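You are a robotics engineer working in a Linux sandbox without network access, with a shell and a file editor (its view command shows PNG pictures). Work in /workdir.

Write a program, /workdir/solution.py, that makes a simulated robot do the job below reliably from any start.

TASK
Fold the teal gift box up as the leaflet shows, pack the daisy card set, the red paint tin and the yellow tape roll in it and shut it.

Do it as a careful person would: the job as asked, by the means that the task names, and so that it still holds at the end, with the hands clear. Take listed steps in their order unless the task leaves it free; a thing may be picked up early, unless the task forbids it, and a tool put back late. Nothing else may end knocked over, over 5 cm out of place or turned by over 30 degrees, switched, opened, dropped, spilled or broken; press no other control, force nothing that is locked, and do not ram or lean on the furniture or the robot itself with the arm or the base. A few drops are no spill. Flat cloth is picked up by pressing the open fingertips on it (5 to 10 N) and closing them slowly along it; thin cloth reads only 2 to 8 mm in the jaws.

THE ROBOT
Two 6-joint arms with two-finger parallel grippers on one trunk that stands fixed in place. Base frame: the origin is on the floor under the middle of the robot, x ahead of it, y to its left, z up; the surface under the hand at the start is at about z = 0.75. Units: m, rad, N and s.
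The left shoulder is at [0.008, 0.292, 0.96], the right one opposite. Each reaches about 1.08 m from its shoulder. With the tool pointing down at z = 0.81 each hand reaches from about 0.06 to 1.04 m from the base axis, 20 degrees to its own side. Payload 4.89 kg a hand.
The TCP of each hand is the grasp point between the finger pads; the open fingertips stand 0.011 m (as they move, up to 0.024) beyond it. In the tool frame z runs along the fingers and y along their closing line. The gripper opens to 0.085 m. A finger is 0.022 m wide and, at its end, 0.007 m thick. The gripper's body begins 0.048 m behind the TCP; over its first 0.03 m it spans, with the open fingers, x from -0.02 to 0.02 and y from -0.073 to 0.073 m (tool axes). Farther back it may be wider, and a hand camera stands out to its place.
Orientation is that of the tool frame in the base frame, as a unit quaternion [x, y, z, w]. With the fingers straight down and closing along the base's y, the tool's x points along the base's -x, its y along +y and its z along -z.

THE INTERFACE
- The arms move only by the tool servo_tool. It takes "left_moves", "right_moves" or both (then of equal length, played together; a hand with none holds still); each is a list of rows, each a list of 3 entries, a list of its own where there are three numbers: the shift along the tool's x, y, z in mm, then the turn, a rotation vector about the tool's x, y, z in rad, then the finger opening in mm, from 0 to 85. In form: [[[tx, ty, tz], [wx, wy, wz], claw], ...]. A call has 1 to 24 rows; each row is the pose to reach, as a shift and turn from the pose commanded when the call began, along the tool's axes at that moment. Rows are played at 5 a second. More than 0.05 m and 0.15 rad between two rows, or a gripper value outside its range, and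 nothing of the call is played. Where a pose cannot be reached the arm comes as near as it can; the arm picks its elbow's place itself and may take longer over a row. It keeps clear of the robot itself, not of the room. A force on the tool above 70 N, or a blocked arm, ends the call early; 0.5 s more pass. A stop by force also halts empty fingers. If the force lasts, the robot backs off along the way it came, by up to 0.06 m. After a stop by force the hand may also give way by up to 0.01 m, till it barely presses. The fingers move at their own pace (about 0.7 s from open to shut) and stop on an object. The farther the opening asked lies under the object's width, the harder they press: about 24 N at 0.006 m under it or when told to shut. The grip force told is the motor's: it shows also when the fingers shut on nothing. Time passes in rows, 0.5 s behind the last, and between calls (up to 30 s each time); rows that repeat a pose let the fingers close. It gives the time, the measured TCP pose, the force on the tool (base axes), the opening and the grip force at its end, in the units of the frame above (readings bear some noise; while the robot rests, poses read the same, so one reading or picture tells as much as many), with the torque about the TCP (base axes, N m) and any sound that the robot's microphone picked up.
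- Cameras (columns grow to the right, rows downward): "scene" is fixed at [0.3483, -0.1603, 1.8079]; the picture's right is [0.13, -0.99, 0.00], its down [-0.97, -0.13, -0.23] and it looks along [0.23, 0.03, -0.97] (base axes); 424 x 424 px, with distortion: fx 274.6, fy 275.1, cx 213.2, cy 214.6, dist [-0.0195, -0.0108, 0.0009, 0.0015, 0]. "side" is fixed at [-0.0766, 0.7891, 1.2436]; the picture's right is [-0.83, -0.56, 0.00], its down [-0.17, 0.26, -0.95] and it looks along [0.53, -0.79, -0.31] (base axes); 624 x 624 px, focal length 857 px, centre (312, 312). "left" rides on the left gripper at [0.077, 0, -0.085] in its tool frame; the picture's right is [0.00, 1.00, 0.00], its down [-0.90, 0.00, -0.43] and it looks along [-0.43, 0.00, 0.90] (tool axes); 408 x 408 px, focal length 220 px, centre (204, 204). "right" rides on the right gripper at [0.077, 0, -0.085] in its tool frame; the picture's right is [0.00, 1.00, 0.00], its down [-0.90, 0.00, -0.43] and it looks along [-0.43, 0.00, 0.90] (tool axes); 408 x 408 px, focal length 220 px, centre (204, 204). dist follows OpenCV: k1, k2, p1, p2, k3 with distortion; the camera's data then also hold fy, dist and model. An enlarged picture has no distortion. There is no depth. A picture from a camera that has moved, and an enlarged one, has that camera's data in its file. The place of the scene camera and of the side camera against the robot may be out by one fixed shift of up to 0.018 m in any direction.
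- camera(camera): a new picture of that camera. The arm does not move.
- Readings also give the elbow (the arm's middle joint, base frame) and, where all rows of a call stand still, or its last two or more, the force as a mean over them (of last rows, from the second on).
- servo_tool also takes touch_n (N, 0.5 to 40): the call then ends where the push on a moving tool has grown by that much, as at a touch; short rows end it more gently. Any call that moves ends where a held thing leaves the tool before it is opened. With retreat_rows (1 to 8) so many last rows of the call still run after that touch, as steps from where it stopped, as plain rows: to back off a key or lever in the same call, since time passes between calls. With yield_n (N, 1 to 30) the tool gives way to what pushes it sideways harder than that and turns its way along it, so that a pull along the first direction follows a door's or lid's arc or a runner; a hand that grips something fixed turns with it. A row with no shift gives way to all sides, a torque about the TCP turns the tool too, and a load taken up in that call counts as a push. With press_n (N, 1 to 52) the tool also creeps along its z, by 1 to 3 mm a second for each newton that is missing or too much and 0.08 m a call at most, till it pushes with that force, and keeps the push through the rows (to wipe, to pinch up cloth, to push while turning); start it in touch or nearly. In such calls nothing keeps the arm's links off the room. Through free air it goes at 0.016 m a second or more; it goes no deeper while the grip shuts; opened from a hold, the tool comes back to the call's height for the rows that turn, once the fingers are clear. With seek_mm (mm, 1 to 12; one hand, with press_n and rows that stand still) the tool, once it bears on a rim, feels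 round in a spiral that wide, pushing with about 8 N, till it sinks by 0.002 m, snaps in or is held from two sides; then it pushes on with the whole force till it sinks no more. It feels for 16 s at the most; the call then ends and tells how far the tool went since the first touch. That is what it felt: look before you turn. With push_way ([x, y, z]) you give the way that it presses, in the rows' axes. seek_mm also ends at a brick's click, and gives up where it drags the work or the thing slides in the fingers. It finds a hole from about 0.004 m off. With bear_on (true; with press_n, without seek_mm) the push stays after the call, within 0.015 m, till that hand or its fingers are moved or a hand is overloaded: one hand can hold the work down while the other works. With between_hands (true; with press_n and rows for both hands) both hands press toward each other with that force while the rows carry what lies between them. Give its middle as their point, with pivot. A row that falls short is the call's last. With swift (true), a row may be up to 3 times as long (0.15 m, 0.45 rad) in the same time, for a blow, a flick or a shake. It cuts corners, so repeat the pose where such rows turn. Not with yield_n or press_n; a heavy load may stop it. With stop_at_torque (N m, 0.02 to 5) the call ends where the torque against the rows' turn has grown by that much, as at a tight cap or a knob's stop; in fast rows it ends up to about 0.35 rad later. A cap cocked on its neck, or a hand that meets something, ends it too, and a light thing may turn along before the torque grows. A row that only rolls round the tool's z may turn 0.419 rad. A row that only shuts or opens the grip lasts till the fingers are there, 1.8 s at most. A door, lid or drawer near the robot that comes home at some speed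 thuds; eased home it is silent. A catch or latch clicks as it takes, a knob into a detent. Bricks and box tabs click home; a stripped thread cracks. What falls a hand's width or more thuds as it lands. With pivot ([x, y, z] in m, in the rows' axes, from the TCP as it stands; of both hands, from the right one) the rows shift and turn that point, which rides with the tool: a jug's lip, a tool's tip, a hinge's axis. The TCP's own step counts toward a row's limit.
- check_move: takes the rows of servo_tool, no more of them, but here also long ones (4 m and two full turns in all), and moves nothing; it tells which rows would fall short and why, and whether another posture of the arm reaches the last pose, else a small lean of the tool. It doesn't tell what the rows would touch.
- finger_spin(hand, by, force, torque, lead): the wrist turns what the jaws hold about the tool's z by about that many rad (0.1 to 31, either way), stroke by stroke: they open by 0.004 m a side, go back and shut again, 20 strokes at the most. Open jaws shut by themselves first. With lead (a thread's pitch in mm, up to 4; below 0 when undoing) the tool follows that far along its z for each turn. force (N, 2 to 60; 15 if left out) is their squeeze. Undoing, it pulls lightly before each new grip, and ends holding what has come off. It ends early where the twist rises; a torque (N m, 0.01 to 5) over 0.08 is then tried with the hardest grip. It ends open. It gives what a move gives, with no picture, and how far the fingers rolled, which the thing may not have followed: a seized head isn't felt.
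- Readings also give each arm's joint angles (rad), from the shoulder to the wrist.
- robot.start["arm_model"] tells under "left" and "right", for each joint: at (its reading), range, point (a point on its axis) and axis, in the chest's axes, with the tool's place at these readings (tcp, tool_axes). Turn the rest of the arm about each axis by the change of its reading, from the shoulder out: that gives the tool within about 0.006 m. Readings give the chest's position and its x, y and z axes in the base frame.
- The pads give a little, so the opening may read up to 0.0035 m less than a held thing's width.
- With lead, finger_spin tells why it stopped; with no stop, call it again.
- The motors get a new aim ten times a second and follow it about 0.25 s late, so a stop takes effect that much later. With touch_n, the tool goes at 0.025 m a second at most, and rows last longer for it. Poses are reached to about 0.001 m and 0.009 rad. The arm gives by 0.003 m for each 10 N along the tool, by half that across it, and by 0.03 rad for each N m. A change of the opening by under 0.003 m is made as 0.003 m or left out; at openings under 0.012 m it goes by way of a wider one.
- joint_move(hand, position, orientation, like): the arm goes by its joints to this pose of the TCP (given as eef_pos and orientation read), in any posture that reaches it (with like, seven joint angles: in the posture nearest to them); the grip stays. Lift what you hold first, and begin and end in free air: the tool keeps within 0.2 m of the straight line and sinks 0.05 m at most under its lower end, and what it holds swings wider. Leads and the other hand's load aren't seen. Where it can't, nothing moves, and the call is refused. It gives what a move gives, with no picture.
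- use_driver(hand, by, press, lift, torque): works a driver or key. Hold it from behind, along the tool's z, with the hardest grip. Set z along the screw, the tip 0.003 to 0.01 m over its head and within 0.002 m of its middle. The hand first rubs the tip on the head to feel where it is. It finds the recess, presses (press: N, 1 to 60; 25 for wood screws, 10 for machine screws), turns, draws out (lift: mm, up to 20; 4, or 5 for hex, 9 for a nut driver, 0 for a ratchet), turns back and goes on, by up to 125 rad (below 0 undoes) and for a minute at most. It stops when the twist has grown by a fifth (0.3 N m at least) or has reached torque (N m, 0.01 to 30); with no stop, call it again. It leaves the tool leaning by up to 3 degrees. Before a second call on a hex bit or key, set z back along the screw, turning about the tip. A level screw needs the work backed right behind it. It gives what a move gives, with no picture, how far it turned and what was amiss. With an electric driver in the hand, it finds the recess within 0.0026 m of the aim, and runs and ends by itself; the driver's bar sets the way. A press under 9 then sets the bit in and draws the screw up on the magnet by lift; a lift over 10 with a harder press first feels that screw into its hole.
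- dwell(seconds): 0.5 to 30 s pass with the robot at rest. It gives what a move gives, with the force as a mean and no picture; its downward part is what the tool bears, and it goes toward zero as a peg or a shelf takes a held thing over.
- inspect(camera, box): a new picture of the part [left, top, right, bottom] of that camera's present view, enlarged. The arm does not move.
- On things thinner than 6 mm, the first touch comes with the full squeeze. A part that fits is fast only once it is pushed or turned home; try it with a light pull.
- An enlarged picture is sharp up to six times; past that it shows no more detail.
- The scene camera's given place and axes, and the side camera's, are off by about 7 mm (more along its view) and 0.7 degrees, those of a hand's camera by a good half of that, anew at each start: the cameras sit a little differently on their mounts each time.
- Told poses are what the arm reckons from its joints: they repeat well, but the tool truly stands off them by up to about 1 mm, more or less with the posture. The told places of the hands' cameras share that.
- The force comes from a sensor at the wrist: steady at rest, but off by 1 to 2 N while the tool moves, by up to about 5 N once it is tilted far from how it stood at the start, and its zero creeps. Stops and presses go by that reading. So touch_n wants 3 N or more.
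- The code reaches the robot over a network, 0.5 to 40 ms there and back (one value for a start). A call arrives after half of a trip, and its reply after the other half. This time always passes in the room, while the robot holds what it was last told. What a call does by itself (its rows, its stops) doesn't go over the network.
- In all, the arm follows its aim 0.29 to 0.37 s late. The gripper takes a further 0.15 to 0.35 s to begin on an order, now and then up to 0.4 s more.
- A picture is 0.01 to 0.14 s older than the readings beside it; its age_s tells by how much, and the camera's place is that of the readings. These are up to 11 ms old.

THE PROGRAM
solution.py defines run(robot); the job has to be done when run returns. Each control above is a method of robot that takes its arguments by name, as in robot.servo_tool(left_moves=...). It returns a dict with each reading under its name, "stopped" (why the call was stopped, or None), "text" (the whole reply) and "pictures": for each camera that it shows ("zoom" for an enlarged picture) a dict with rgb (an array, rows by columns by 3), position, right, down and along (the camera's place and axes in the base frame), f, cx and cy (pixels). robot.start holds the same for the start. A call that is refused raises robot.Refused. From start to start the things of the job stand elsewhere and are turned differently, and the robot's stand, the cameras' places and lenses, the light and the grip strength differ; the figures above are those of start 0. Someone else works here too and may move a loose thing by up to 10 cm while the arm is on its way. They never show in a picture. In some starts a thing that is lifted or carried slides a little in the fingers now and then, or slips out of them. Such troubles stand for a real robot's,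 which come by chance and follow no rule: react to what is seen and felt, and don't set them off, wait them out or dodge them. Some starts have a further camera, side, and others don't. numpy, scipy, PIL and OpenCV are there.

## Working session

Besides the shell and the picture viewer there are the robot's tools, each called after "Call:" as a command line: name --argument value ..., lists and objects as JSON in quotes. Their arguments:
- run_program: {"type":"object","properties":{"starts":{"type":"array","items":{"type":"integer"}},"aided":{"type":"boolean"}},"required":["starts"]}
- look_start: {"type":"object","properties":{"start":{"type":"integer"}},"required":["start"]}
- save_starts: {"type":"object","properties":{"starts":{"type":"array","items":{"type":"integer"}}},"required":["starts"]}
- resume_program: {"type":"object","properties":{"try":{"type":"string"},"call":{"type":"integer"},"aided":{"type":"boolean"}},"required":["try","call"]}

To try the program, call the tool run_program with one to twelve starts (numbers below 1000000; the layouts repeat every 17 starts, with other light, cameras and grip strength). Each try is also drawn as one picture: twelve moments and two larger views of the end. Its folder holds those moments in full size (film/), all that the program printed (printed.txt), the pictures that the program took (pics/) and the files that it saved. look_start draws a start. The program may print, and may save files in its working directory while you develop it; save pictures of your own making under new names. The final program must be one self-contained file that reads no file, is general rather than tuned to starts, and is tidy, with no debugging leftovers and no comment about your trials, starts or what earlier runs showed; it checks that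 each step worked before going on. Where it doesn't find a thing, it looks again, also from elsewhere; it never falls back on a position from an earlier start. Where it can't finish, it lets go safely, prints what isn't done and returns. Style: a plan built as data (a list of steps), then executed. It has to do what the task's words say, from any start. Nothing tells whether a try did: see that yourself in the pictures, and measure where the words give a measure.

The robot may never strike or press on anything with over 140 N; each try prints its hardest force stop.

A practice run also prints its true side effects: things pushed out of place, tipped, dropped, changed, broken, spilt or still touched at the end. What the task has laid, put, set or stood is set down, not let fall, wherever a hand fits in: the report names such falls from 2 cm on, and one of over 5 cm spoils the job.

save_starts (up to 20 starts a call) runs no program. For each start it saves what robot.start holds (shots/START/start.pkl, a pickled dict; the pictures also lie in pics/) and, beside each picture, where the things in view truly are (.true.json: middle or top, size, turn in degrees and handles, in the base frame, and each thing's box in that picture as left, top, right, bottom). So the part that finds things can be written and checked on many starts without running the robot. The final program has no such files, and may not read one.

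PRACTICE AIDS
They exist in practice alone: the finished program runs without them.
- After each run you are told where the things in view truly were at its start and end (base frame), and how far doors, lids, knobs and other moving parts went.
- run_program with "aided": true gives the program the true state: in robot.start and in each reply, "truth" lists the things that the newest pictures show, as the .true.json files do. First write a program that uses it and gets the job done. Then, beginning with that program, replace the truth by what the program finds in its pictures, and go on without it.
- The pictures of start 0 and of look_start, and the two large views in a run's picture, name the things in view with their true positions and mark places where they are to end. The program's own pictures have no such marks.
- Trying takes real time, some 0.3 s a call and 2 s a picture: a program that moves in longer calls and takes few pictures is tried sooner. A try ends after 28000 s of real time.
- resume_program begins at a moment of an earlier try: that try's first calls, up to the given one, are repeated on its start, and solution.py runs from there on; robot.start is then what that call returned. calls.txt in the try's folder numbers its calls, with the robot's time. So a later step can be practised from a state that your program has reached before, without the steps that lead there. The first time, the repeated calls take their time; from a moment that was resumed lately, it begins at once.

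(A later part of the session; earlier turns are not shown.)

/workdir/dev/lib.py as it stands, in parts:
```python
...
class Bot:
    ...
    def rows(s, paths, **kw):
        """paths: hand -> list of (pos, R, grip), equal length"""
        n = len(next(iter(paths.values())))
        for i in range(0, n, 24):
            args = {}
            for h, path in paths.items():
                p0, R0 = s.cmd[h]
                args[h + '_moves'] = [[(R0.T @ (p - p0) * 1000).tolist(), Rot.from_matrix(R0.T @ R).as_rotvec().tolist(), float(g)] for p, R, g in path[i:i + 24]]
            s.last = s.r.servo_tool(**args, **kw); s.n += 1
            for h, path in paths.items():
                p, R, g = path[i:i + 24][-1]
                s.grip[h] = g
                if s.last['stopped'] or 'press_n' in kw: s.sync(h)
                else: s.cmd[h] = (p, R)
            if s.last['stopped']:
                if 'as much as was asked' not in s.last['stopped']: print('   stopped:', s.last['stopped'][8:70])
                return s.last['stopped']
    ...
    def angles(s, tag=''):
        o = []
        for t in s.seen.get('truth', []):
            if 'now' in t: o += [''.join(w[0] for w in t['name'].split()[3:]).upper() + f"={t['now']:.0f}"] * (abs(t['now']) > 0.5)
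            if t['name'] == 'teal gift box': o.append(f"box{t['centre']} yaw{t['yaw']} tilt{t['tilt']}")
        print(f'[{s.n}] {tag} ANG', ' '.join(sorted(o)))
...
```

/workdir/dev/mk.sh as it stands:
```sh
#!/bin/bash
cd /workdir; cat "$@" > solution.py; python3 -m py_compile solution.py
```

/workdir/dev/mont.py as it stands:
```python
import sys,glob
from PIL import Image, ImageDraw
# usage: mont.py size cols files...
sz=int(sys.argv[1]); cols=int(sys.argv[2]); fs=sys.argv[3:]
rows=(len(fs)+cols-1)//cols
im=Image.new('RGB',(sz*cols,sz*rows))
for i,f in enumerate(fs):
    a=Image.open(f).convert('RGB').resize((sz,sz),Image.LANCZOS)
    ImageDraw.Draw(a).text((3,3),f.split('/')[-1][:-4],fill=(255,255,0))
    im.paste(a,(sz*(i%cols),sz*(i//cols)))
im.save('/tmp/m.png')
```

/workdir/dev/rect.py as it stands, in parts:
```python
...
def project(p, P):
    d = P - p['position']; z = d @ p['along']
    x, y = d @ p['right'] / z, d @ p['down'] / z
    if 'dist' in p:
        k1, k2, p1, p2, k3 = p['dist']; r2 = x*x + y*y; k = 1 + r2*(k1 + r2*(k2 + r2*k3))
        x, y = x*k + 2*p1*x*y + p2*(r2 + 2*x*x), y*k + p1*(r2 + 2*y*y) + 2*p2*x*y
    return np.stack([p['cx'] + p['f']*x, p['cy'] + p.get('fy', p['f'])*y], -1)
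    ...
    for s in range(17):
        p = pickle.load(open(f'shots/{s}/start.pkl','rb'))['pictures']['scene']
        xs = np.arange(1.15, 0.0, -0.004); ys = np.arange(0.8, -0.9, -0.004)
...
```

View /tmp/m.png

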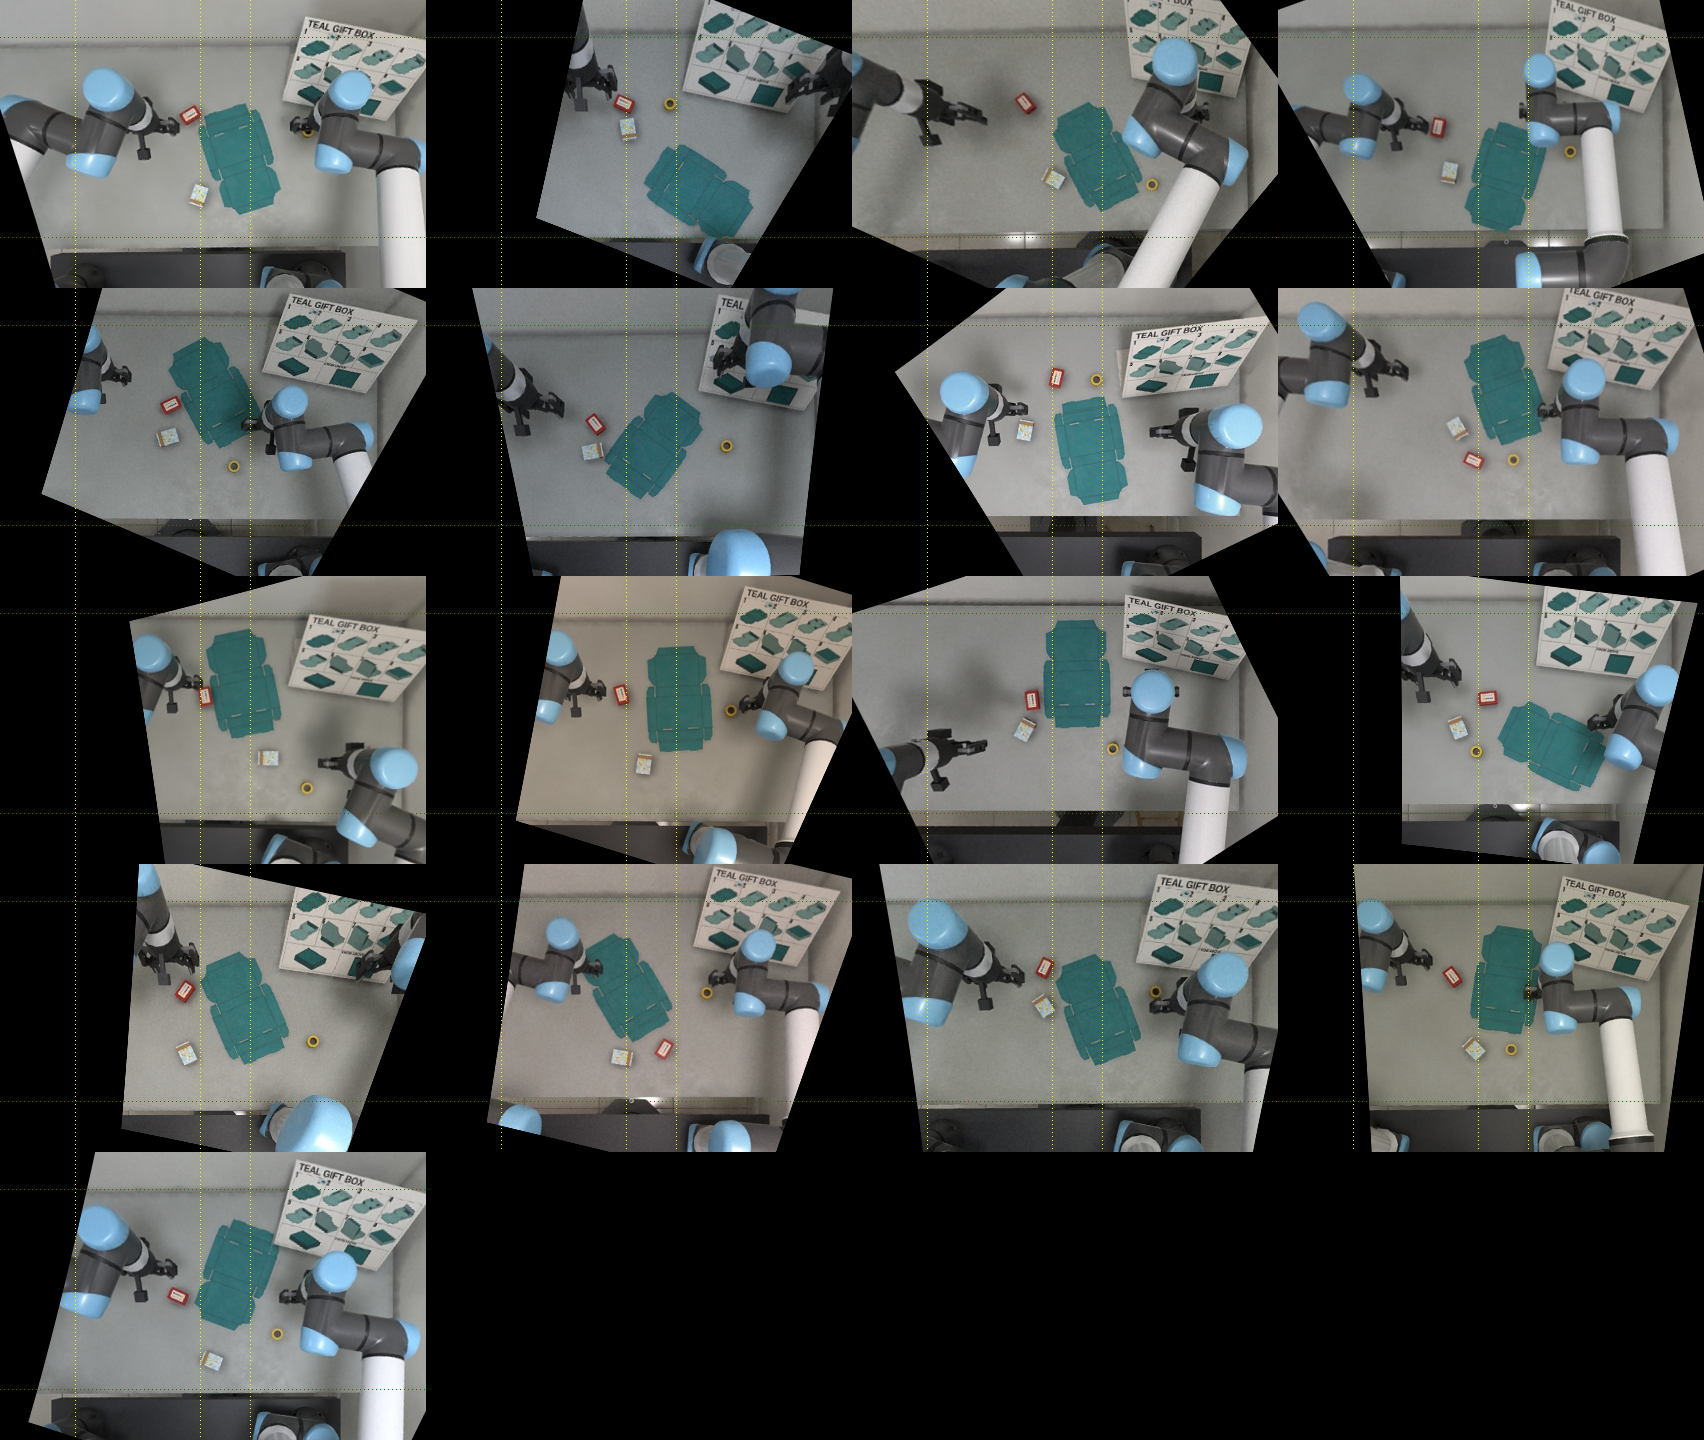

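```bash
cd /workdir
cat > dev/core.py <<'EOF'
import numpy as np
import cv2
from collections import namedtuple
from scipy.spatial.transform import Rotation

HANDS = ('left', 'right')
UP = np.array([0., 0., 1.])
DOWN = np.diag([-1., 1., -1.])
CARD = 3.0
Pose = namedtuple('Pose', 'p R grip')


class Trouble(Exception):
    pass


def vec(*v):
    return np.array(v, float)


def sin(deg):
    return np.sin(np.radians(deg))


def cos(deg):
    return np.cos(np.radians(deg))


def about(axis, deg):
    return Rotation.from_rotvec(np.asarray(axis, float) * np.radians(deg)).as_matrix()


def heading(deg):
    return vec(cos(deg), sin(deg), 0)


def wrap(deg, period=360.):
    return (deg + period / 2) % period - period / 2


def reach(grip):
    """How far the fingertips stand beyond the TCP at this opening."""
    return np.sqrt(57.15 ** 2 - (grip / 2 - 6.2) ** 2) - 32.9


def attitude(camera, lean=0., toward=0.):
    """Fingers down, the camera at one heading, the wrist leaning toward another."""
    return about(heading(toward + 90), lean) @ about(UP, camera - 180) @ DOWN


def tip_pose(point, R, grip=0., across=0.):
    """The pose that puts the fingertips' line, `across` mm along the closing line, at a point."""
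    return Pose(point - R @ vec(0, across, reach(grip)), R, grip)


class Arms:
    def __init__(self, robot):
        self.robot = robot
        self.now = robot.start
        self.aim = {h: self.pose(h) for h in HANDS}

    def pose(self, hand):
        return Pose(np.array(self.now[hand + '_eef_pos']) * 1000,
                    Rotation.from_quat(self.now[hand + '_orientation']).as_matrix(),
                    float(np.clip(self.now[hand + '_gripper_width'] * 1000, 0, 85)))

    def tip(self, hand, across=0.):
        p, R, grip = self.pose(hand)
        return p + R @ vec(0, across, reach(grip))

    def force(self, hand):
        return np.array(self.now[hand + '_ft_force'], float)

    def play(self, paths, **options):
        for first in range(0, max(map(len, paths.values())), 24):
            rows = {}
            for hand, path in paths.items():
                p0, R0, _ = self.aim[hand]
                rows[hand + '_moves'] = [[(R0.T @ (p - p0)).tolist(), Rotation.from_matrix(R0.T @ R).as_rotvec().tolist(), float(grip)]
                                         for p, R, grip in path[first:first + 24]]
            self.now = self.robot.servo_tool(**rows, **options)
            for hand, path in paths.items():
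                last = path[first:first + 24][-1]
                exact = not (self.now['stopped'] or 'press_n' in options)
                self.aim[hand] = last if exact else self.pose(hand)._replace(grip=last.grip)
            if self.now['stopped']:
                return self.now['stopped']
        return None

    def move(self, ways, step=30., turn=7., hold=0, **options):
        """Takes each hand through its poses in straight rows; returns why it stopped, if it did."""
        ways = {h: [w] if isinstance(w, Pose) else list(w) for h, w in ways.items()}
        at = {h: self.aim[h] for h in ways}
        paths = {h: [] for h in ways}
        for i in range(max(map(len, ways.values()))):
            to = {h: w[min(i, len(w) - 1)] for h, w in ways.items()}
            spin = {h: Rotation.from_matrix(at[h].R.T @ to[h].R).as_rotvec() for h in ways}
            count = int(np.ceil(max(max(np.linalg.norm(to[h].p - at[h].p) / step,
                                        np.degrees(np.linalg.norm(spin[h])) / turn, 1) for h in ways) - 1e-6))
            for h in ways:
                for f in np.arange(1, count + 1) / count:
                    paths[h].append(Pose(at[h].p + f * (to[h].p - at[h].p),
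                                         at[h].R @ Rotation.from_rotvec(f * spin[h]).as_matrix(),
                                         at[h].grip + f * (to[h].grip - at[h].grip)))
            at = to
        return self.play({h: path + [path[-1]] * hold for h, path in paths.items()}, **options)

    def go(self, hand, way, **options):
        stopped = self.move({hand: way}, **options)
        if stopped:
            raise Trouble('the %s hand was stopped: %s' % (hand, stopped))

    def shifted(self, hand, shift):
        return self.aim[hand]._replace(p=self.aim[hand].p + shift)

    def grip(self, hand, opening):
        self.go(hand, self.aim[hand]._replace(grip=opening), hold=4)

    def feel(self, hand, shift, force=3.5, step=2.):
        """Moves by the shift until something is touched; tells whether it was."""
        return bool(self.move({hand: self.shifted(hand, shift)}, step=step, touch_n=force))

    def bear(self, hand, force):
        way = self.aim[hand].R.T @ -UP
        self.move({hand: self.aim[hand]}, hold=4, press_n=force, bear_on=True, push_way=way.tolist())
EOF
cat > dev/dbg.py <<'EOF'

np.set_printoptions(precision=1, suppress=True, linewidth=160)
import pickle
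class Spy:
    """counts calls, logs rows, prints sounds"""
    def __init__(s, robot):
        s.r = robot; s.start = robot.start; s.Refused = robot.Refused; s.n = 0; s.truth = robot.start.get('truth', []); s.cams = {}
        s.log = open('log.txt', 'w')
    def __getattr__(s, name):
        f = getattr(s.r, name)
        def call(**kw):
            r = f(**kw); s.n += 1
            if r.get('pictures') and 'truth' in r: s.truth = r['truth']
            if name == 'camera': s.cams[kw['camera']] = r['pictures'][kw['camera']]
            extra = [l for l in r['text'].split('\n') if not l.startswith(('t:', 'left_', 'right_', 'chest', 'left joints', 'right joints')) and 'as much as was asked' not in l and 'times; it has' not in l and l.strip()]
            if extra and name == 'servo_tool': print(f'   [{s.n}] TEXT', ' / '.join(extra)[:200])
            if 'left_eef_pos' in r:
                s.log.write(f"{s.n} {name} t={r['t']} " + ' | '.join(f"{np.array(r[h+'_eef_pos'])*1000} F{np.array(r[h+'_ft_force'])} w{r[h+'_gripper_width']*1000:.1f} q{list(r[h+'_joint angles'])}" for h in HANDS) + '\n'); s.log.flush()
            return r
        return call
    def snap(s, centre, radius=150, cam='side', tag=''):
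        if cam not in s.cams: s.camera(camera=cam)
        p = s.cams[cam]
        d = np.array(centre) / 1000 - p['position']; z = d @ p['along']
        u, v = p['cx'] + p['f'] * (d @ p['right']) / z, p['cy'] + p['f'] * (d @ p['down']) / z
        N = p['rgb'].shape[0]; k = min(p['f'] * radius / 1000 / z, N / 2)
        u, v = np.clip([u, v], k, N - k)
        s.inspect(camera=cam, box=[int(u - k), int(v - k), int(u + k), int(v + k)])
        o = []
        for t in s.truth:
            if 'now' in t and abs(t['now']) > 0.6: o.append(''.join(w[0] for w in t['name'].split()[3:]).upper() + f"={t['now']:.0f}")
            if t['name'] == 'teal gift box': o.append(f"box{t['centre']} {t['yaw']} t{t['tilt']}")
        print(f'[{s.n}] {tag}:', ' '.join(sorted(o)))
    def thing(s, name):
        return next(t for t in s.truth if t['name'] == name)
    def box_pose(s):
        M = {'back wall': (0, 69.1), 'front wall': (0, -69.1), 'left side': (-91.4, 0), 'right side': (91.4, 0)}
        A, B = [(0, 0)], [s.thing('teal gift box')['centre'][:2]]
        for t in s.truth:
            n = t['name'].replace('teal gift box ', '')
            if n in M: A.append(M[n]); B.append(t['pivot'][:2])
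        A, B = np.array(A, float), np.array(B) * 1000
        a0, b0 = A.mean(0), B.mean(0); H = (A - a0).T @ (B - b0)
        a = np.degrees(np.arctan2(H[0, 1] - H[1, 0], H[0, 0] + H[1, 1])) if len(A) > 2 else s.thing('teal gift box')['yaw']
        c = b0 - about(UP, a)[:2, :2] @ a0
        return vec(c[0], c[1], 750), a
EOF
cat > dev/e7.py <<'EOF'

def run(robot):
    spy = Spy(robot); A = Arms(spy)
    A.move({'left': tip_pose(vec(600, 150, 950), attitude(180)), 'right': tip_pose(vec(450, -400, 1000), attitude(180))})
    for name, w, spot in (('red paint tin', 49, (620, 520)), ('daisy card set', 55, (450, 520))):
        t = spy.thing(name); c = vec(*t['centre'][:2], 0.752) * 1000
        R = attitude(180 + wrap(t['yaw'], 180))
        at = lambda p, g, R=R: tip_pose(p, R, w)._replace(grip=g)
        A.go('left', [at(c + 100 * UP, 80), at(c + 20 * UP, 80)]); A.go('left', at(c, 80), step=8)
        A.grip('left', w - 4); print(name, A.pose('left').grip, A.now['left_grip_force'])
        s = vec(*spot, 752); R = attitude(180)
        A.go('left', [at(c + 80 * UP, w - 4), at(s + 80 * UP, w - 4, R), at(s + 10 * UP, w - 4, R)])
        A.feel('left', -14 * UP); A.grip('left', 80); A.go('left', A.shifted('left', 80 * UP))
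    spy.camera(camera='scene'); c, a = spy.box_pose(); print(c, a)
    mid = c + about(UP, a) @ vec(0, 50, 3); goal = vec(560, 100, 753)
    R = attitude(180)
    A.go('left', [tip_pose(mid + 80 * UP, R), tip_pose(mid + 10 * UP, R)])
    A.feel('left', -15 * UP)
    p = A.tip('left'); print(p)
    A.go('left', tip_pose(p + goal - mid - 2 * UP, R), step=15); print('drag', A.force('left'))
    A.go('left', A.shifted('left', 60 * UP))
    spy.camera(camera='scene'); c, a = spy.box_pose(); print(c + about(UP, a) @ vec(0, 50, 3), a)
    while abs(a) > 2 and spy.n < 50:
        mid = c + about(UP, a) @ vec(0, 50, 3)
        turn = np.clip(-a, -60, 60)
        def at(h, f, z):
            k = 1 if h == 'left' else -1
            d = 90 * k + turn * (f - 0.5)
            m = mid + f * (goal - mid)
            return tip_pose(m + 85 * heading(d) + z * UP, attitude(180 + turn * (f - .5), 20, d))
        A.move({h: [at(h, 0, 60), at(h, 0, 12)] for h in HANDS})
        z = {}
        for h in HANDS:
            A.feel(h, -15 * UP); z[h] = A.tip(h)[2] - 753
        print(z)
        print(A.move({h: [at(h, f, z[h] - 2) for f in np.linspace(0, 1, 13)] for h in HANDS}), A.force('left'), A.force('right'))
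        A.move({h: at(h, 1, 60) for h in HANDS})
        spy.camera(camera='scene'); c, a = spy.box_pose(); print(c, a)
EOF
dev/mk.sh dev/core.py dev/dbg.py dev/e7.py
```

```text
(no output)
```

Call:
run_program --starts '[9]' --aided true

```text
start 9: the program ran to its end; ended at 112 s after 54 calls; force stops 0; side effects: none; picture: runs/013_start9/film.png
truly, at the start (base frame, m): teal gift box middle [0.614, -0.215, 0.751], turned -87.0 degrees; daisy card set middle [0.406, -0.076, 0.759], turned -8.0 degrees; teal gift box inside top [0.616, -0.215, 0.753], turned -87.0 degrees; red paint tin middle [0.681, 0.016, 0.76], turned 17.0 degrees; yellow tape roll middle [0.62, -0.418, 0.759], turned 82.0 degrees; teal gift box right front ear middle [0.531, -0.331, 0.751], turned to 0.0 degrees (shut 90.0, open 0.0); teal gift box right side middle [0.621, -0.326, 0.751], turned to 0.0 degrees (shut 90.0, open 0.0); teal gift box right back ear middle [0.708, -0.32, 0.751], turned to 0.0 degrees (shut 90.0, open 0.0); teal gift box front wall middle [0.526, -0.221, 0.751], turned to -0.0 degrees (shut 90.0, open 0.0); teal gift box wall top middle [0.504, -0.222, 0.751], turned to -0.0 degrees (shut 90.0, open 0.0); teal gift box inner wall middle [0.482, -0.223, 0.751], turned to 0.0 degrees (shut 90.0, open 0.0); teal gift box left side middle [0.607, -0.105, 0.751], turned to 0.0 degrees (shut 90.0, open 0.0); teal gift box left front ear middle [0.518, -0.111, 0.751], turned to 0.0 degrees (shut 90.0, open 0.0); leaflet middle [0.84, -0.6, 0.883], turned -101.0 degrees; teal gift box left back ear middle [0.695, -0.1, 0.751], turned to 0.0 degrees (shut 90.0, open 0.0); teal gift box back wall middle [0.702, -0.21, 0.751], turned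 to -0.0 degrees (shut 90.0, open 0.0)
truly, at the end (base frame, m): teal gift box middle [0.561, 0.052, 0.752], turned -7.0 degrees; daisy card set middle [0.454, 0.521, 0.759], turned 0.0 degrees; teal gift box inside top [0.561, 0.053, 0.753], turned -7.0 degrees; red paint tin middle [0.62, 0.52, 0.76], turned 0.0 degrees; yellow tape roll middle [0.62, -0.418, 0.759], turned 82.0 degrees; teal gift box lid middle [0.583, 0.221, 0.751], turned to 0.0 degrees (shut 90.0, open 0.0); teal gift box front wall middle [0.55, -0.036, 0.752], turned to 0.1 degrees (shut 90.0, open 0.0); teal gift box back wall middle [0.572, 0.139, 0.752], turned to -0.0 degrees (shut 90.0, open 0.0); teal gift box wall top middle [0.547, -0.058, 0.752], turned to -0.0 degrees (shut 90.0, open 0.0); teal gift box left lid wing middle [0.483, 0.237, 0.752], turned to 0.0 degrees (shut 90.0, open 0.0); teal gift box inner wall middle [0.544, -0.08, 0.752], turned to 0.0 degrees (shut 90.0, open 0.0); teal gift box left back ear middle [0.463, 0.153, 0.752], turned to 0.0 degrees (shut 90.0, open 0.0); teal gift box right side middle [0.671, 0.037, 0.752], turned to 0.1 degrees (shut 90.0, open 0.0); teal gift box right front ear middle [0.659, -0.051, 0.752], turned to 0.1 degrees (shut 90.0, open 0.0); teal gift box lid flap middle [0.593, 0.299, 0.752], turned to 0.0 degrees (shut 90.0, open 0.0); teal gift box left side middle [0.451, 0.066, 0.752], turned to 0.0 degrees (shut 90.0, open 0.0)
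truly, parts that move: teal gift box right front ear turns from 90 (shut) to 0 (open) degrees: 0 at the start, 0 to 0.1 on the way, 0.1 at the end; teal gift box right side turns from 90 (shut) to 0 (open) degrees: 0 at the start, 0 to 0.1 on the way, 0.1 at the end; teal gift box right back ear turns from 90 (shut) to 0 (open) degrees: 0 at the start, 0 to 0.1 on the way, 0.1 at the end; teal gift box front wall turns from 90 (shut) to 0 (open) degrees: -0 at the start, -0 to 0.1 on the way, 0.1 at the end; teal gift box wall top turns from 90 (shut) to 0 (open) degrees: -0 at the start, -0 to -0 on the way, -0 at the end; teal gift box inner wall turns from 90 (shut) to 0 (open) degrees: 0 at the start, 0 to 0 on the way, 0 at the end; teal gift box left side turns from 90 (shut) to 0 (open) degrees: 0 at the start, 0 to 0 on the way, 0 at the end; teal gift box left front ear turns from 90 (shut) to 0 (open) degrees: 0 at the start, 0 to 0.3 on the way, 0.3 at the end
red paint tin 48.4 20.1
daisy card set 55.1 20.3
[ 614.  -215.4  750. ] -86.6529410450014
[ 666.1 -212.3  753.2]
drag [ 0.3 -0.1 -0.1]
[ 639.9 -137.2  753. ] -85.69385499877886
{'left': np.float64(1.3142193886940277), 'right': np.float64(1.150073281563209)}
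None [ 0.4 -0.4  0.9] [-1.  -4.3  7.3]
[570.6  45.  750. ] -48.002311848908406
{'left': np.float64(1.4326226479203115), 'right': np.float64(1.129326729298782)}
None [3.  0.9 5.1] [-1.6 -3.8  5.1]
[567.6  57.8 750. ] -26.85688604493023
{'left': np.float64(1.3052699746230019), 'right': np.float64(0.9236428554744407)}
None [2.1 0.6 4.8] [-2.7 -2.6  4.4]
[564.   54.6 750. ] -16.75161449070687
{'left': np.float64(1.342045623331046), 'right': np.float64(1.2740523643410597)}
None [ 2.7 -0.1  3.8] [-2.5  0.4  5.2]
[562.   52.6 750. ] -11.652501565622897
{'left': np.float64(1.3214448558791219), 'right': np.float64(1.120103167802199)}
None [2.5 0.  4.7] [-2.7 -1.2  4.4]
[561.   51.6 750. ] -7.305011972065696
```

```bash
cd /workdir && cat > dev/e8.py <<'EOF'

def run(robot):
    spy = Spy(robot); A = Arms(spy)
    A.move({'left': tip_pose(vec(600, 100, 950), attitude(180)), 'right': tip_pose(vec(450, -450, 1000), attitude(180))})
    for name, R, g, d in (('vertical', attitude(180), 0, 1), ('back edge', attitude(180, 20, 90), 0, -1), ('narrow edge', attitude(180, 20, 0), 0, 1), ('open', attitude(180), 85, -1)):
        spy.camera(camera='scene'); c, a = spy.box_pose()
        p = c + 3 * UP
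        A.go('left', [tip_pose(p + 40 * UP, R, g), tip_pose(p + 8 * UP, R, g)], hold=2); f0 = A.force('left')
        A.feel('left', -12 * UP)
        A.move({'left': A.shifted('left', -4 * UP)}, hold=1)
        print(name, c, a, A.force('left') - f0)
        for i in range(3):
            A.move({'left': A.shifted('left', vec(-d * 12, 0, 0))}, step=4); print('    ', A.force('left') - f0)
        A.go('left', A.shifted('left', 60 * UP))
    spy.camera(camera='scene'); print(spy.box_pose())
EOF
dev/mk.sh dev/core.py dev/dbg.py dev/e8.py
```

```text
(no output)
```

Call:
run_program --starts '[9]' --aided true

```text
start 9: the program ran to its end; ended at 42 s after 34 calls; force stops 0; side effects: none; picture: runs/014_start9/film.png
truly, at the start (base frame, m): teal gift box middle [0.614, -0.215, 0.751], turned -87.0 degrees; daisy card set middle [0.406, -0.076, 0.759], turned -8.0 degrees; teal gift box inside top [0.616, -0.215, 0.753], turned -87.0 degrees; red paint tin middle [0.681, 0.016, 0.76], turned 17.0 degrees; yellow tape roll middle [0.62, -0.418, 0.759], turned 82.0 degrees; teal gift box right front ear middle [0.531, -0.331, 0.751], turned to 0.0 degrees (shut 90.0, open 0.0); teal gift box right side middle [0.621, -0.326, 0.751], turned to 0.0 degrees (shut 90.0, open 0.0); teal gift box right back ear middle [0.708, -0.32, 0.751], turned to 0.0 degrees (shut 90.0, open 0.0); teal gift box front wall middle [0.526, -0.221, 0.751], turned to -0.0 degrees (shut 90.0, open 0.0); teal gift box wall top middle [0.504, -0.222, 0.751], turned to -0.0 degrees (shut 90.0, open 0.0); teal gift box inner wall middle [0.482, -0.223, 0.751], turned to 0.0 degrees (shut 90.0, open 0.0); teal gift box left side middle [0.607, -0.105, 0.751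], turned to 0.0 degrees (shut 90.0, open 0.0); teal gift box left front ear middle [0.518, -0.111, 0.751], turned to 0.0 degrees (shut 90.0, open 0.0); leaflet middle [0.84, -0.6, 0.883], turned -101.0 degrees; teal gift box left back ear middle [0.695, -0.1, 0.751], turned to 0.0 degrees (shut 90.0, open 0.0); teal gift box back wall middle [0.702, -0.21, 0.751], turned to -0.0 degrees (shut 90.0, open 0.0)
truly, at the end (base frame, m): teal gift box middle [0.623, -0.219, 0.752], turned -88.0 degrees; daisy card set middle [0.406, -0.076, 0.759], turned -8.0 degrees; teal gift box inside top [0.625, -0.219, 0.753], turned -88.0 degrees; red paint tin middle [0.681, 0.016, 0.76], turned 17.0 degrees; yellow tape roll middle [0.62, -0.418, 0.759], turned 82.0 degrees; teal gift box back wall middle [0.711, -0.216, 0.752], turned to -0.0 degrees (shut 90.0, open 0.0); teal gift box front wall middle [0.535, -0.223, 0.752], turned to 0.0 degrees (shut 90.0, open 0.0); teal gift box left side middle [0.618, -0.109, 0.752], turned to 0.0 degrees (shut 90.0, open 0.0); teal gift box right side middle [0.628, -0.33, 0.752], turned to 0.0 degrees (shut 90.0, open 0.0); teal gift box wall top middle [0.512, -0.224, 0.752], turned to -0.0 degrees (shut 90.0, open 0.0); teal gift box inner wall middle [0.49, -0.225, 0.752], turned to -0.0 degrees (shut 90.0, open 0.0); teal gift box left back ear middle [0.706, -0.105, 0.752], turned to 0.0 degrees (shut 90.0, open 0.0); teal gift box right back ear middle [0.715, -0.326, 0.752], turned to 0.0 degrees (shut 90.0, open 0.0); teal gift box left front ear middle [0.529, -0.113, 0.752], turned to 0.0 degrees (shut 90.0, open 0.0); teal gift box right front ear middle [0.538, -0.333, 0.752], turned to 0.0 degrees (shut 90.0, open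 0.0); teal gift box lid middle [0.794, -0.212, 0.751], turned to 0.0 degrees (shut 90.0, open 0.0)
truly, parts that move: teal gift box right front ear turns from 90 (shut) to 0 (open) degrees: 0 at the start, 0 to 0 on the way, 0 at the end; teal gift box right side turns from 90 (shut) to 0 (open) degrees: 0 at the start, 0 to 0 on the way, 0 at the end; teal gift box right back ear turns from 90 (shut) to 0 (open) degrees: 0 at the start, 0 to 0 on the way, 0 at the end; teal gift box front wall turns from 90 (shut) to 0 (open) degrees: -0 at the start, -0 to -0 on the way, 0 at the end; teal gift box wall top turns from 90 (shut) to 0 (open) degrees: -0 at the start, -0 to -0 on the way, -0 at the end; teal gift box inner wall turns from 90 (shut) to 0 (open) degrees: 0 at the start, 0 to 0 on the way, -0 at the end; teal gift box left side turns from 90 (shut) to 0 (open) degrees: 0 at the start, 0 to 0 on the way, 0 at the end; teal gift box left front ear turns from 90 (shut) to 0 (open) degrees: 0 at the start, 0 to 0 on the way, 0 at the end
vertical [ 614.  -215.4  750. ] -86.6529410450014 [-1.7  1.7  7.1]
     [3.  0.5 6.4]
     [3.  0.2 5.8]
     [2.1 1.1 6.8]
back edge [ 585.  -215.8  750. ] -86.80320526815794 [-1.2  0.9  6.5]
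     [-3.3  0.7  6.8]
     [-3.5  0.4  6.6]
     [-3.1  1.2  6. ]
narrow edge [ 617.2 -217.6  750. ] -87.15239352157768 [-2.1  1.1  7.6]
     [2.3 0.3 5.8]
     [2.9 0.8 6.1]
     [3.  0.3 6.7]
open [ 590.  -218.4  750. ] -87.35134221726547 [-2.   1.7  7.6]
     [-2.  -0.1  6.6]
     [-3.5 -0.8  7.1]
     [-4.2  0.5  9.2]
(array([ 623. , -219.2,  750. ]), np.float64(-87.50179361098921))
```

```bash
cd /workdir
cat >> dev/core.py <<'EOF'

    def fly(self, goals, height):
        """Up to a height of the fingertips, across while the wrist turns the way its joints allow, and down."""
        ways = {}
        for hand, goal in goals.items():
            ends = []
            for p, R, grip in (self.aim[hand], goal):
                tilt = np.cross(-UP, R[:, 2])
                tilt *= np.arccos(np.clip(-R[2, 2], -1, 1)) / max(np.linalg.norm(tilt), 1e-9)
                x = Rotation.from_rotvec(-tilt).apply(R[:, 0])
                shoulder = p - vec(60, 420 if hand == 'left' else -420, 0)
                middle = 180 + np.degrees(np.arctan2(shoulder[1], shoulder[0])) + (15 if hand == 'left' else -15)
                camera = middle + wrap(np.degrees(np.arctan2(x[1], x[0])) - middle)
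                tip = p + R[:, 2] * reach(0)
                ends.append(np.r_[tip[:2], max(tip[2], height), tilt, camera])
            way = []
            for f in (0, 1 / 3, 2 / 3, 1):
                e = ends[0] + f * (ends[1] - ends[0])
                R = Rotation.from_rotvec(e[3:6]).as_matrix() @ attitude(e[6])
                way.append(Pose(e[:3] - R[:, 2] * reach(0), R, goal.grip if f else self.aim[hand].grip))
            ways[hand] = way + [goal]
        stopped = self.move(ways, step=40, turn=8)
        if stopped:
            raise Trouble('a hand was stopped on its way: %s' % stopped)
EOF
cat > dev/fold.py <<'EOF'

HOME = vec(560, 50, 750)
MIDDLE = vec(0, 50, 0)
OWN_SIDE = {'left': 90., 'right': -90.}
REST = {'left': vec(520, 380, 950), 'right': vec(480, -230, 950)}
DRAG_POINTS = (((0, -130), (0, 245)), ((-112, 0), (112, 0)), ((-110, -88), (100, 180)), ((110, -88), (-100, 180)))


def other(hand):
    return 'left' if hand == 'right' else 'right'


class Job:
    def __init__(self, robot):
        self.robot = robot
        self.arms = Arms(robot)
        self.centre, self.yaw = HOME, 0.

    def at(self, x, y, z=0.):
        """A point of the box's frame (x to its right side, y to its lid) in the base frame."""
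        return self.centre + about(UP, self.yaw) @ vec(x, y, z)

    def retire(self, *hands):
        self.arms.fly({h: tip_pose(REST[h], attitude(180)) for h in hands}, 850)

    def drag(self):
        A = self.arms
        p, R = self.at(*MIDDLE[:2], CARD), attitude(180)
        A.fly({'left': tip_pose(p + 8 * UP, R)}, 850)
        A.feel('left', -14 * UP)
        A.go('left', A.shifted('left', -5 * UP))
        A.go('left', A.shifted('left', HOME + MIDDLE + CARD * UP - p), step=12)
        A.go('left', A.shifted('left', 30 * UP))

    def swivel(self):
        A = self.arms
        options = []
        for pair in DRAG_POINTS:
            for left, right in (pair, pair[::-1]):
                line = self.at(*left) - self.at(*right)
                off = wrap(np.degrees(np.arctan2(line[1], line[0])) - 90)
                if abs(off) < 55:
                    turn = np.clip(-wrap(self.yaw), -55 - off, 55 - off)
                    options.append((round(abs(turn)) - abs(off + turn / 2) / 100, turn, left, right))
        _, turn, *points = max(options)
        mid = self.at(*MIDDLE[:2])
        def pose(point, f, z):
            p = mid + f * (HOME + MIDDLE - mid) + about(UP, self.yaw + f * turn) @ (vec(*point, z) - MIDDLE)
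            return tip_pose(p, attitude(180 + turn * (f - .5)))
        A.fly({h: pose(p, 0, 10) for h, p in zip(HANDS, points)}, 830)
        level = {}
        for h in HANDS:
            A.feel(h, -14 * UP)
            level[h] = A.tip(h)[2] - self.centre[2]
        A.move({h: [pose(p, f, level[h] - 5) for f in np.linspace(0, 1, 2 + int(abs(turn) / 4))] for h, p in zip(HANDS, points)}, step=14)
        A.move({h: A.shifted(h, 30 * UP) for h in HANDS})

    def hold(self, hand, x, y, force=25):
        A = self.arms
        side = self.yaw + OWN_SIDE[hand]
        A.fly({hand: tip_pose(self.at(x, y, 16), attitude(side, 30, side))}, 850)
        if not A.feel(hand, -16 * UP):
            raise Trouble('the holding hand did not meet the card')
        A.bear(hand, force)

    def prise(self, hand, hinge, out, length, camera, angle=55, push=10.):
        A = self.arms
        u, R = heading(self.yaw + out), attitude(self.yaw + camera)
        face = -6 * np.sign(R[:, 1] @ u)
        def pose(r, a, z):
            return tip_pose(self.at(*hinge) + r * cos(a) * u + (z + r * sin(a)) * UP, R, 0, face)
        A.fly({hand: pose(length + 5, 0, 6)}, 830)
        A.feel(hand, -12 * UP, force=3)
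        z = A.tip(hand)[2] - self.centre[2] + 0.4
        A.go(hand, pose(length + 5, 0, z), hold=1)
        zero = A.force(hand)
        r = length - 3
        A.go(hand, pose(r, 0, z), step=2, hold=1)
        f = (A.force(hand) - zero) @ u
        r -= np.clip((push - f) / 1.85, -2, 5)
        A.go(hand, [pose(r, 0, z)] + [pose(r, a, z) for a in np.linspace(0, angle, 12)], hold=1)
        print('prise z %.1f f %.1f r %.1f' % (z, f, r), A.force(hand) - zero)
        A.go(hand, pose(length + 12, angle - 15, z + 4), step=6)

    def scoop_pose(self, hinge, out, camera, r, a, lean=None, grip=40.):
        u = heading(self.yaw + out)
        R = attitude(self.yaw + camera, min(40, (180 - a) / 2) if lean is None else lean, self.yaw + out)
        p = self.at(*hinge, CARD / 2) + (r * cos(a) + CARD / 2 * sin(a)) * u + (r * sin(a) - CARD / 2 * cos(a)) * UP
        p[2] = max(p[2], self.centre[2] + 4.5 * (a < 90))
        return tip_pose(p, R, grip, grip / 2 * np.sign(R[:, 1] @ u))

    def fold(self, hand, hinge, out, length, camera, angle):
        A = self.arms
        self.prise(hand, hinge, out, length, camera)
        pose = lambda r, a: self.scoop_pose(hinge, out, camera, r, a)
        r = 0.68 * length
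        A.go(hand, [pose(length + 14, 25), pose(length + 8, 0)])
        A.go(hand, [pose(r, 0)] + [pose(r, a) for a in np.linspace(15, angle, 16)], step=5, hold=1)
        print('folded', A.force(hand))
        A.go(hand, [pose(r, a) for a in np.linspace(angle - 10, 70, 6)] + [pose(length + 15, 60)], step=10)

    def ear(self, hand, side, end, slope=74.):
        A = self.arms
        u, t = side * heading(self.yaw), end * heading(self.yaw + 90)
        up, inward = cos(slope) * u + sin(slope) * UP, cos(slope) * UP - sin(slope) * u
        R = attitude(self.yaw + 90 * end, 90 - slope, self.yaw + 90 - 90 * side)
        root = self.at(91.4 * side, 65.7 * end, CARD / 2) + 12 * up
        def pose(a, gap=0.):
            half = max(11 * abs(sin(a)) + 6 * abs(cos(a)), 7 * abs(sin(a)) + 13 * abs(cos(a))) + CARD / 2 + gap
            return tip_pose(root + 27 * (cos(a) * t + sin(a) * inward) + half * (sin(a) * t - cos(a) * inward), R)
        start = pose(0, 10)
        A.fly({hand: start._replace(p=start.p + 45 * up)}, 830)
        A.go(hand, start, step=12)
        A.go(hand, [pose(a) for a in np.linspace(0, 180, 19)] + [pose(180, -2)], step=10, hold=1)
        print('ear', A.force(hand))
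        back = pose(70, 4)
        A.go(hand, [pose(a) for a in (160, 135, 110, 85)] + [back, back._replace(p=back.p + 45 * up)], step=20)
EOF
cat > dev/e9.py <<'EOF'

def run(robot):
    spy = Spy(robot); J = Job(spy); A = J.arms
    def loc():
        spy.camera(camera='scene'); J.centre, J.yaw = spy.box_pose(); print(f'[{spy.n}] box', J.centre, round(J.yaw, 1))
    A.move({'left': tip_pose(vec(600, 150, 950), attitude(180)), 'right': tip_pose(vec(450, -400, 1000), attitude(180))})
    for name, w, spot in (('red paint tin', 49, (700, 520)), ('daisy card set', 55, (400, 520))):
        t = spy.thing(name); c = vec(*t['centre'][:2], 0.752) * 1000
        R = attitude(180 + wrap(t['yaw'], 180))
        at = lambda p, g, R=R: tip_pose(p, R, w)._replace(grip=g)
        A.go('left', [at(c + 100 * UP, 80), at(c + 20 * UP, 80)]); A.go('left', at(c, 80), step=8)
        A.grip('left', w - 4)
        s = vec(*spot, 752); R = attitude(180)
        A.go('left', [at(c + 80 * UP, w - 4), at(s + 80 * UP, w - 4, R), at(s + 6 * UP, w - 4, R)])
        A.feel('left', -10 * UP); A.grip('left', 80); A.go('left', A.shifted('left', 80 * UP))
    loc(); J.drag(); loc()
    for i in range(3):
        if abs(J.yaw) > 4: J.swivel(); loc()
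    J.retire('left'); loc()
    J.hold('right', 0, -20)
    J.fold('left', (91.4, 20), 0, 38.4, 90, 146); spy.snap(J.at(0, 0, 30), tag='right side')
    J.fold('left', (-91.4, 20), 180, 38.4, 90, 146); spy.snap(J.at(0, 0, 30), tag='left side')
    J.ear('left', -1, 1); spy.snap(J.at(0, 0, 30), tag='ear')
    J.ear('left', 1, 1); spy.snap(J.at(0, 0, 30), tag='ear')
    J.retire('left', 'right'); loc()
    J.hold('left', 0, 20)
    J.ear('right', -1, -1); J.ear('right', 1, -1); spy.snap(J.at(0, 0, 30), tag='ear')
    J.retire('right'); spy.snap(J.at(0, 0, 30), cam='scene', tag='ear')
EOF
dev/mk.sh dev/core.py dev/dbg.py dev/fold.py dev/e9.py
```

```text
(no output)
```

Call:
run_program --starts '[9]' --aided true

```text
start 9: the program ran to its end; ended at 196 s after 92 calls; force stops 0; side effects: gift box is still touched; picture: runs/015_start9/film.png
truly, at the start (base frame, m): teal gift box middle [0.614, -0.215, 0.751], turned -87.0 degrees; daisy card set middle [0.406, -0.076, 0.759], turned -8.0 degrees; teal gift box inside top [0.616, -0.215, 0.753], turned -87.0 degrees; red paint tin middle [0.681, 0.016, 0.76], turned 17.0 degrees; yellow tape roll middle [0.62, -0.418, 0.759], turned 82.0 degrees; teal gift box right front ear middle [0.531, -0.331, 0.751], turned to 0.0 degrees (shut 90.0, open 0.0); teal gift box right side middle [0.621, -0.326, 0.751], turned to 0.0 degrees (shut 90.0, open 0.0); teal gift box right back ear middle [0.708, -0.32, 0.751], turned to 0.0 degrees (shut 90.0, open 0.0); teal gift box front wall middle [0.526, -0.221, 0.751], turned to -0.0 degrees (shut 90.0, open 0.0); teal gift box wall top middle [0.504, -0.222, 0.751], turned to -0.0 degrees (shut 90.0, open 0.0); teal gift box inner wall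 middle [0.482, -0.223, 0.751], turned to 0.0 degrees (shut 90.0, open 0.0); teal gift box left side middle [0.607, -0.105, 0.751], turned to 0.0 degrees (shut 90.0, open 0.0); teal gift box left front ear middle [0.518, -0.111, 0.751], turned to 0.0 degrees (shut 90.0, open 0.0); leaflet middle [0.84, -0.6, 0.883], turned -101.0 degrees; teal gift box left back ear middle [0.695, -0.1, 0.751], turned to 0.0 degrees (shut 90.0, open 0.0); teal gift box back wall middle [0.702, -0.21, 0.751], turned to -0.0 degrees (shut 90.0, open 0.0)
truly, at the end (base frame, m): teal gift box middle [0.563, 0.05, 0.751], turned -2.0 degrees; daisy card set middle [0.398, 0.52, 0.759], turned 0.0 degrees; teal gift box inside top [0.563, 0.052, 0.753], turned -2.0 degrees; red paint tin middle [0.701, 0.52, 0.76], turned 0.0 degrees; yellow tape roll middle [0.62, -0.418, 0.759], turned 82.0 degrees; teal gift box back wall middle [0.566, 0.138, 0.751], turned to 0.0 degrees (shut 90.0, open 0.0); teal gift box right side middle [0.674, 0.047, 0.752], turned to 0.0 degrees (shut 90.0, open 0.0); teal gift box left side middle [0.453, 0.053, 0.752], turned to 0.0 degrees (shut 90.0, open 0.0); teal gift box front wall middle [0.56, -0.038, 0.751], turned to -0.0 degrees (shut 90.0, open 0.0); teal gift box right back ear middle [0.676, 0.134, 0.752], turned to 0.1 degrees (shut 90.0, open 0.0); teal gift box left back ear middle [0.456, 0.141, 0.752], turned to 0.2 degrees (shut 90.0, open 0.0); teal gift box lid middle [0.568, 0.221, 0.751], turned to -0.0 degrees (shut 90.0, open 0.0); teal gift box wall top middle [0.56, -0.061, 0.751], turned to 0.0 degrees (shut 90.0, open 0.0); teal gift box right front ear middle [0.671, -0.043, 0.752], turned to -0.0 degrees (shut 90.0, open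 0.0); teal gift box inner wall middle [0.559, -0.083, 0.752], turned to 0.0 degrees (shut 90.0, open 0.0); teal gift box left front ear middle [0.45, -0.036, 0.752], turned to -0.0 degrees (shut 90.0, open 0.0)
truly, parts that move: teal gift box right front ear turns from 90 (shut) to 0 (open) degrees: 0 at the start, 0 to 0 on the way, -0 at the end; teal gift box right side turns from 90 (shut) to 0 (open) degrees: 0 at the start, 0 to 0 on the way, 0 at the end; teal gift box right back ear turns from 90 (shut) to 0 (open) degrees: 0 at the start, 0 to 0.1 on the way, 0.1 at the end; teal gift box front wall turns from 90 (shut) to 0 (open) degrees: -0 at the start, -0 to -0 on the way, -0 at the end; teal gift box wall top turns from 90 (shut) to 0 (open) degrees: -0 at the start, -0 to -0 on the way, 0 at the end; teal gift box inner wall turns from 90 (shut) to 0 (open) degrees: 0 at the start, 0 to 0.1 on the way, 0 at the end; teal gift box left side turns from 90 (shut) to 0 (open) degrees: 0 at the start, 0 to 0.1 on the way, 0 at the end; teal gift box left front ear turns from 90 (shut) to 0 (open) degrees: 0 at the start, 0 to 0 on the way, -0 at the end
[18] box [ 614.  -215.4  750. ] -86.7
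[26] box [523.   59.2 750. ] -88.9
[32] box [561.   52.7 750. ] -4.9
[38] box [560.9  50.6 750. ] -0.9
[40] box [560.8  50.6 750. ] -0.9
prise z 0.9 f 1.6 r 30.9 [-0.2  0.  -0.4]
folded [0.1 0.3 0.9]
[55] right side: box[0.561, 0.051, 0.751] -1.0 t0
prise z 0.6 f 4.3 r 32.3 [ 0.1 -0.1 -0.6]
folded [-0.5  0.5 -0.6]
[66] left side: box[0.564, 0.05, 0.751] -2.0 t0
ear [ 0.2  0.3 -0.5]
[71] ear: box[0.564, 0.05, 0.751] -2.0 t0
ear [-0.3  0.6  1.3]
[76] ear: box[0.564, 0.05, 0.751] -2.0 t0
[78] box [563.  50. 750.] -1.7
ear [ 0.3 -0.1 -0.3]
ear [-1.9  0.   1. ]
[90] ear: box[0.563, 0.05, 0.751] -2.0 t0
[92] ear: box[0.563, 0.05, 0.751] -2.0 t0
```

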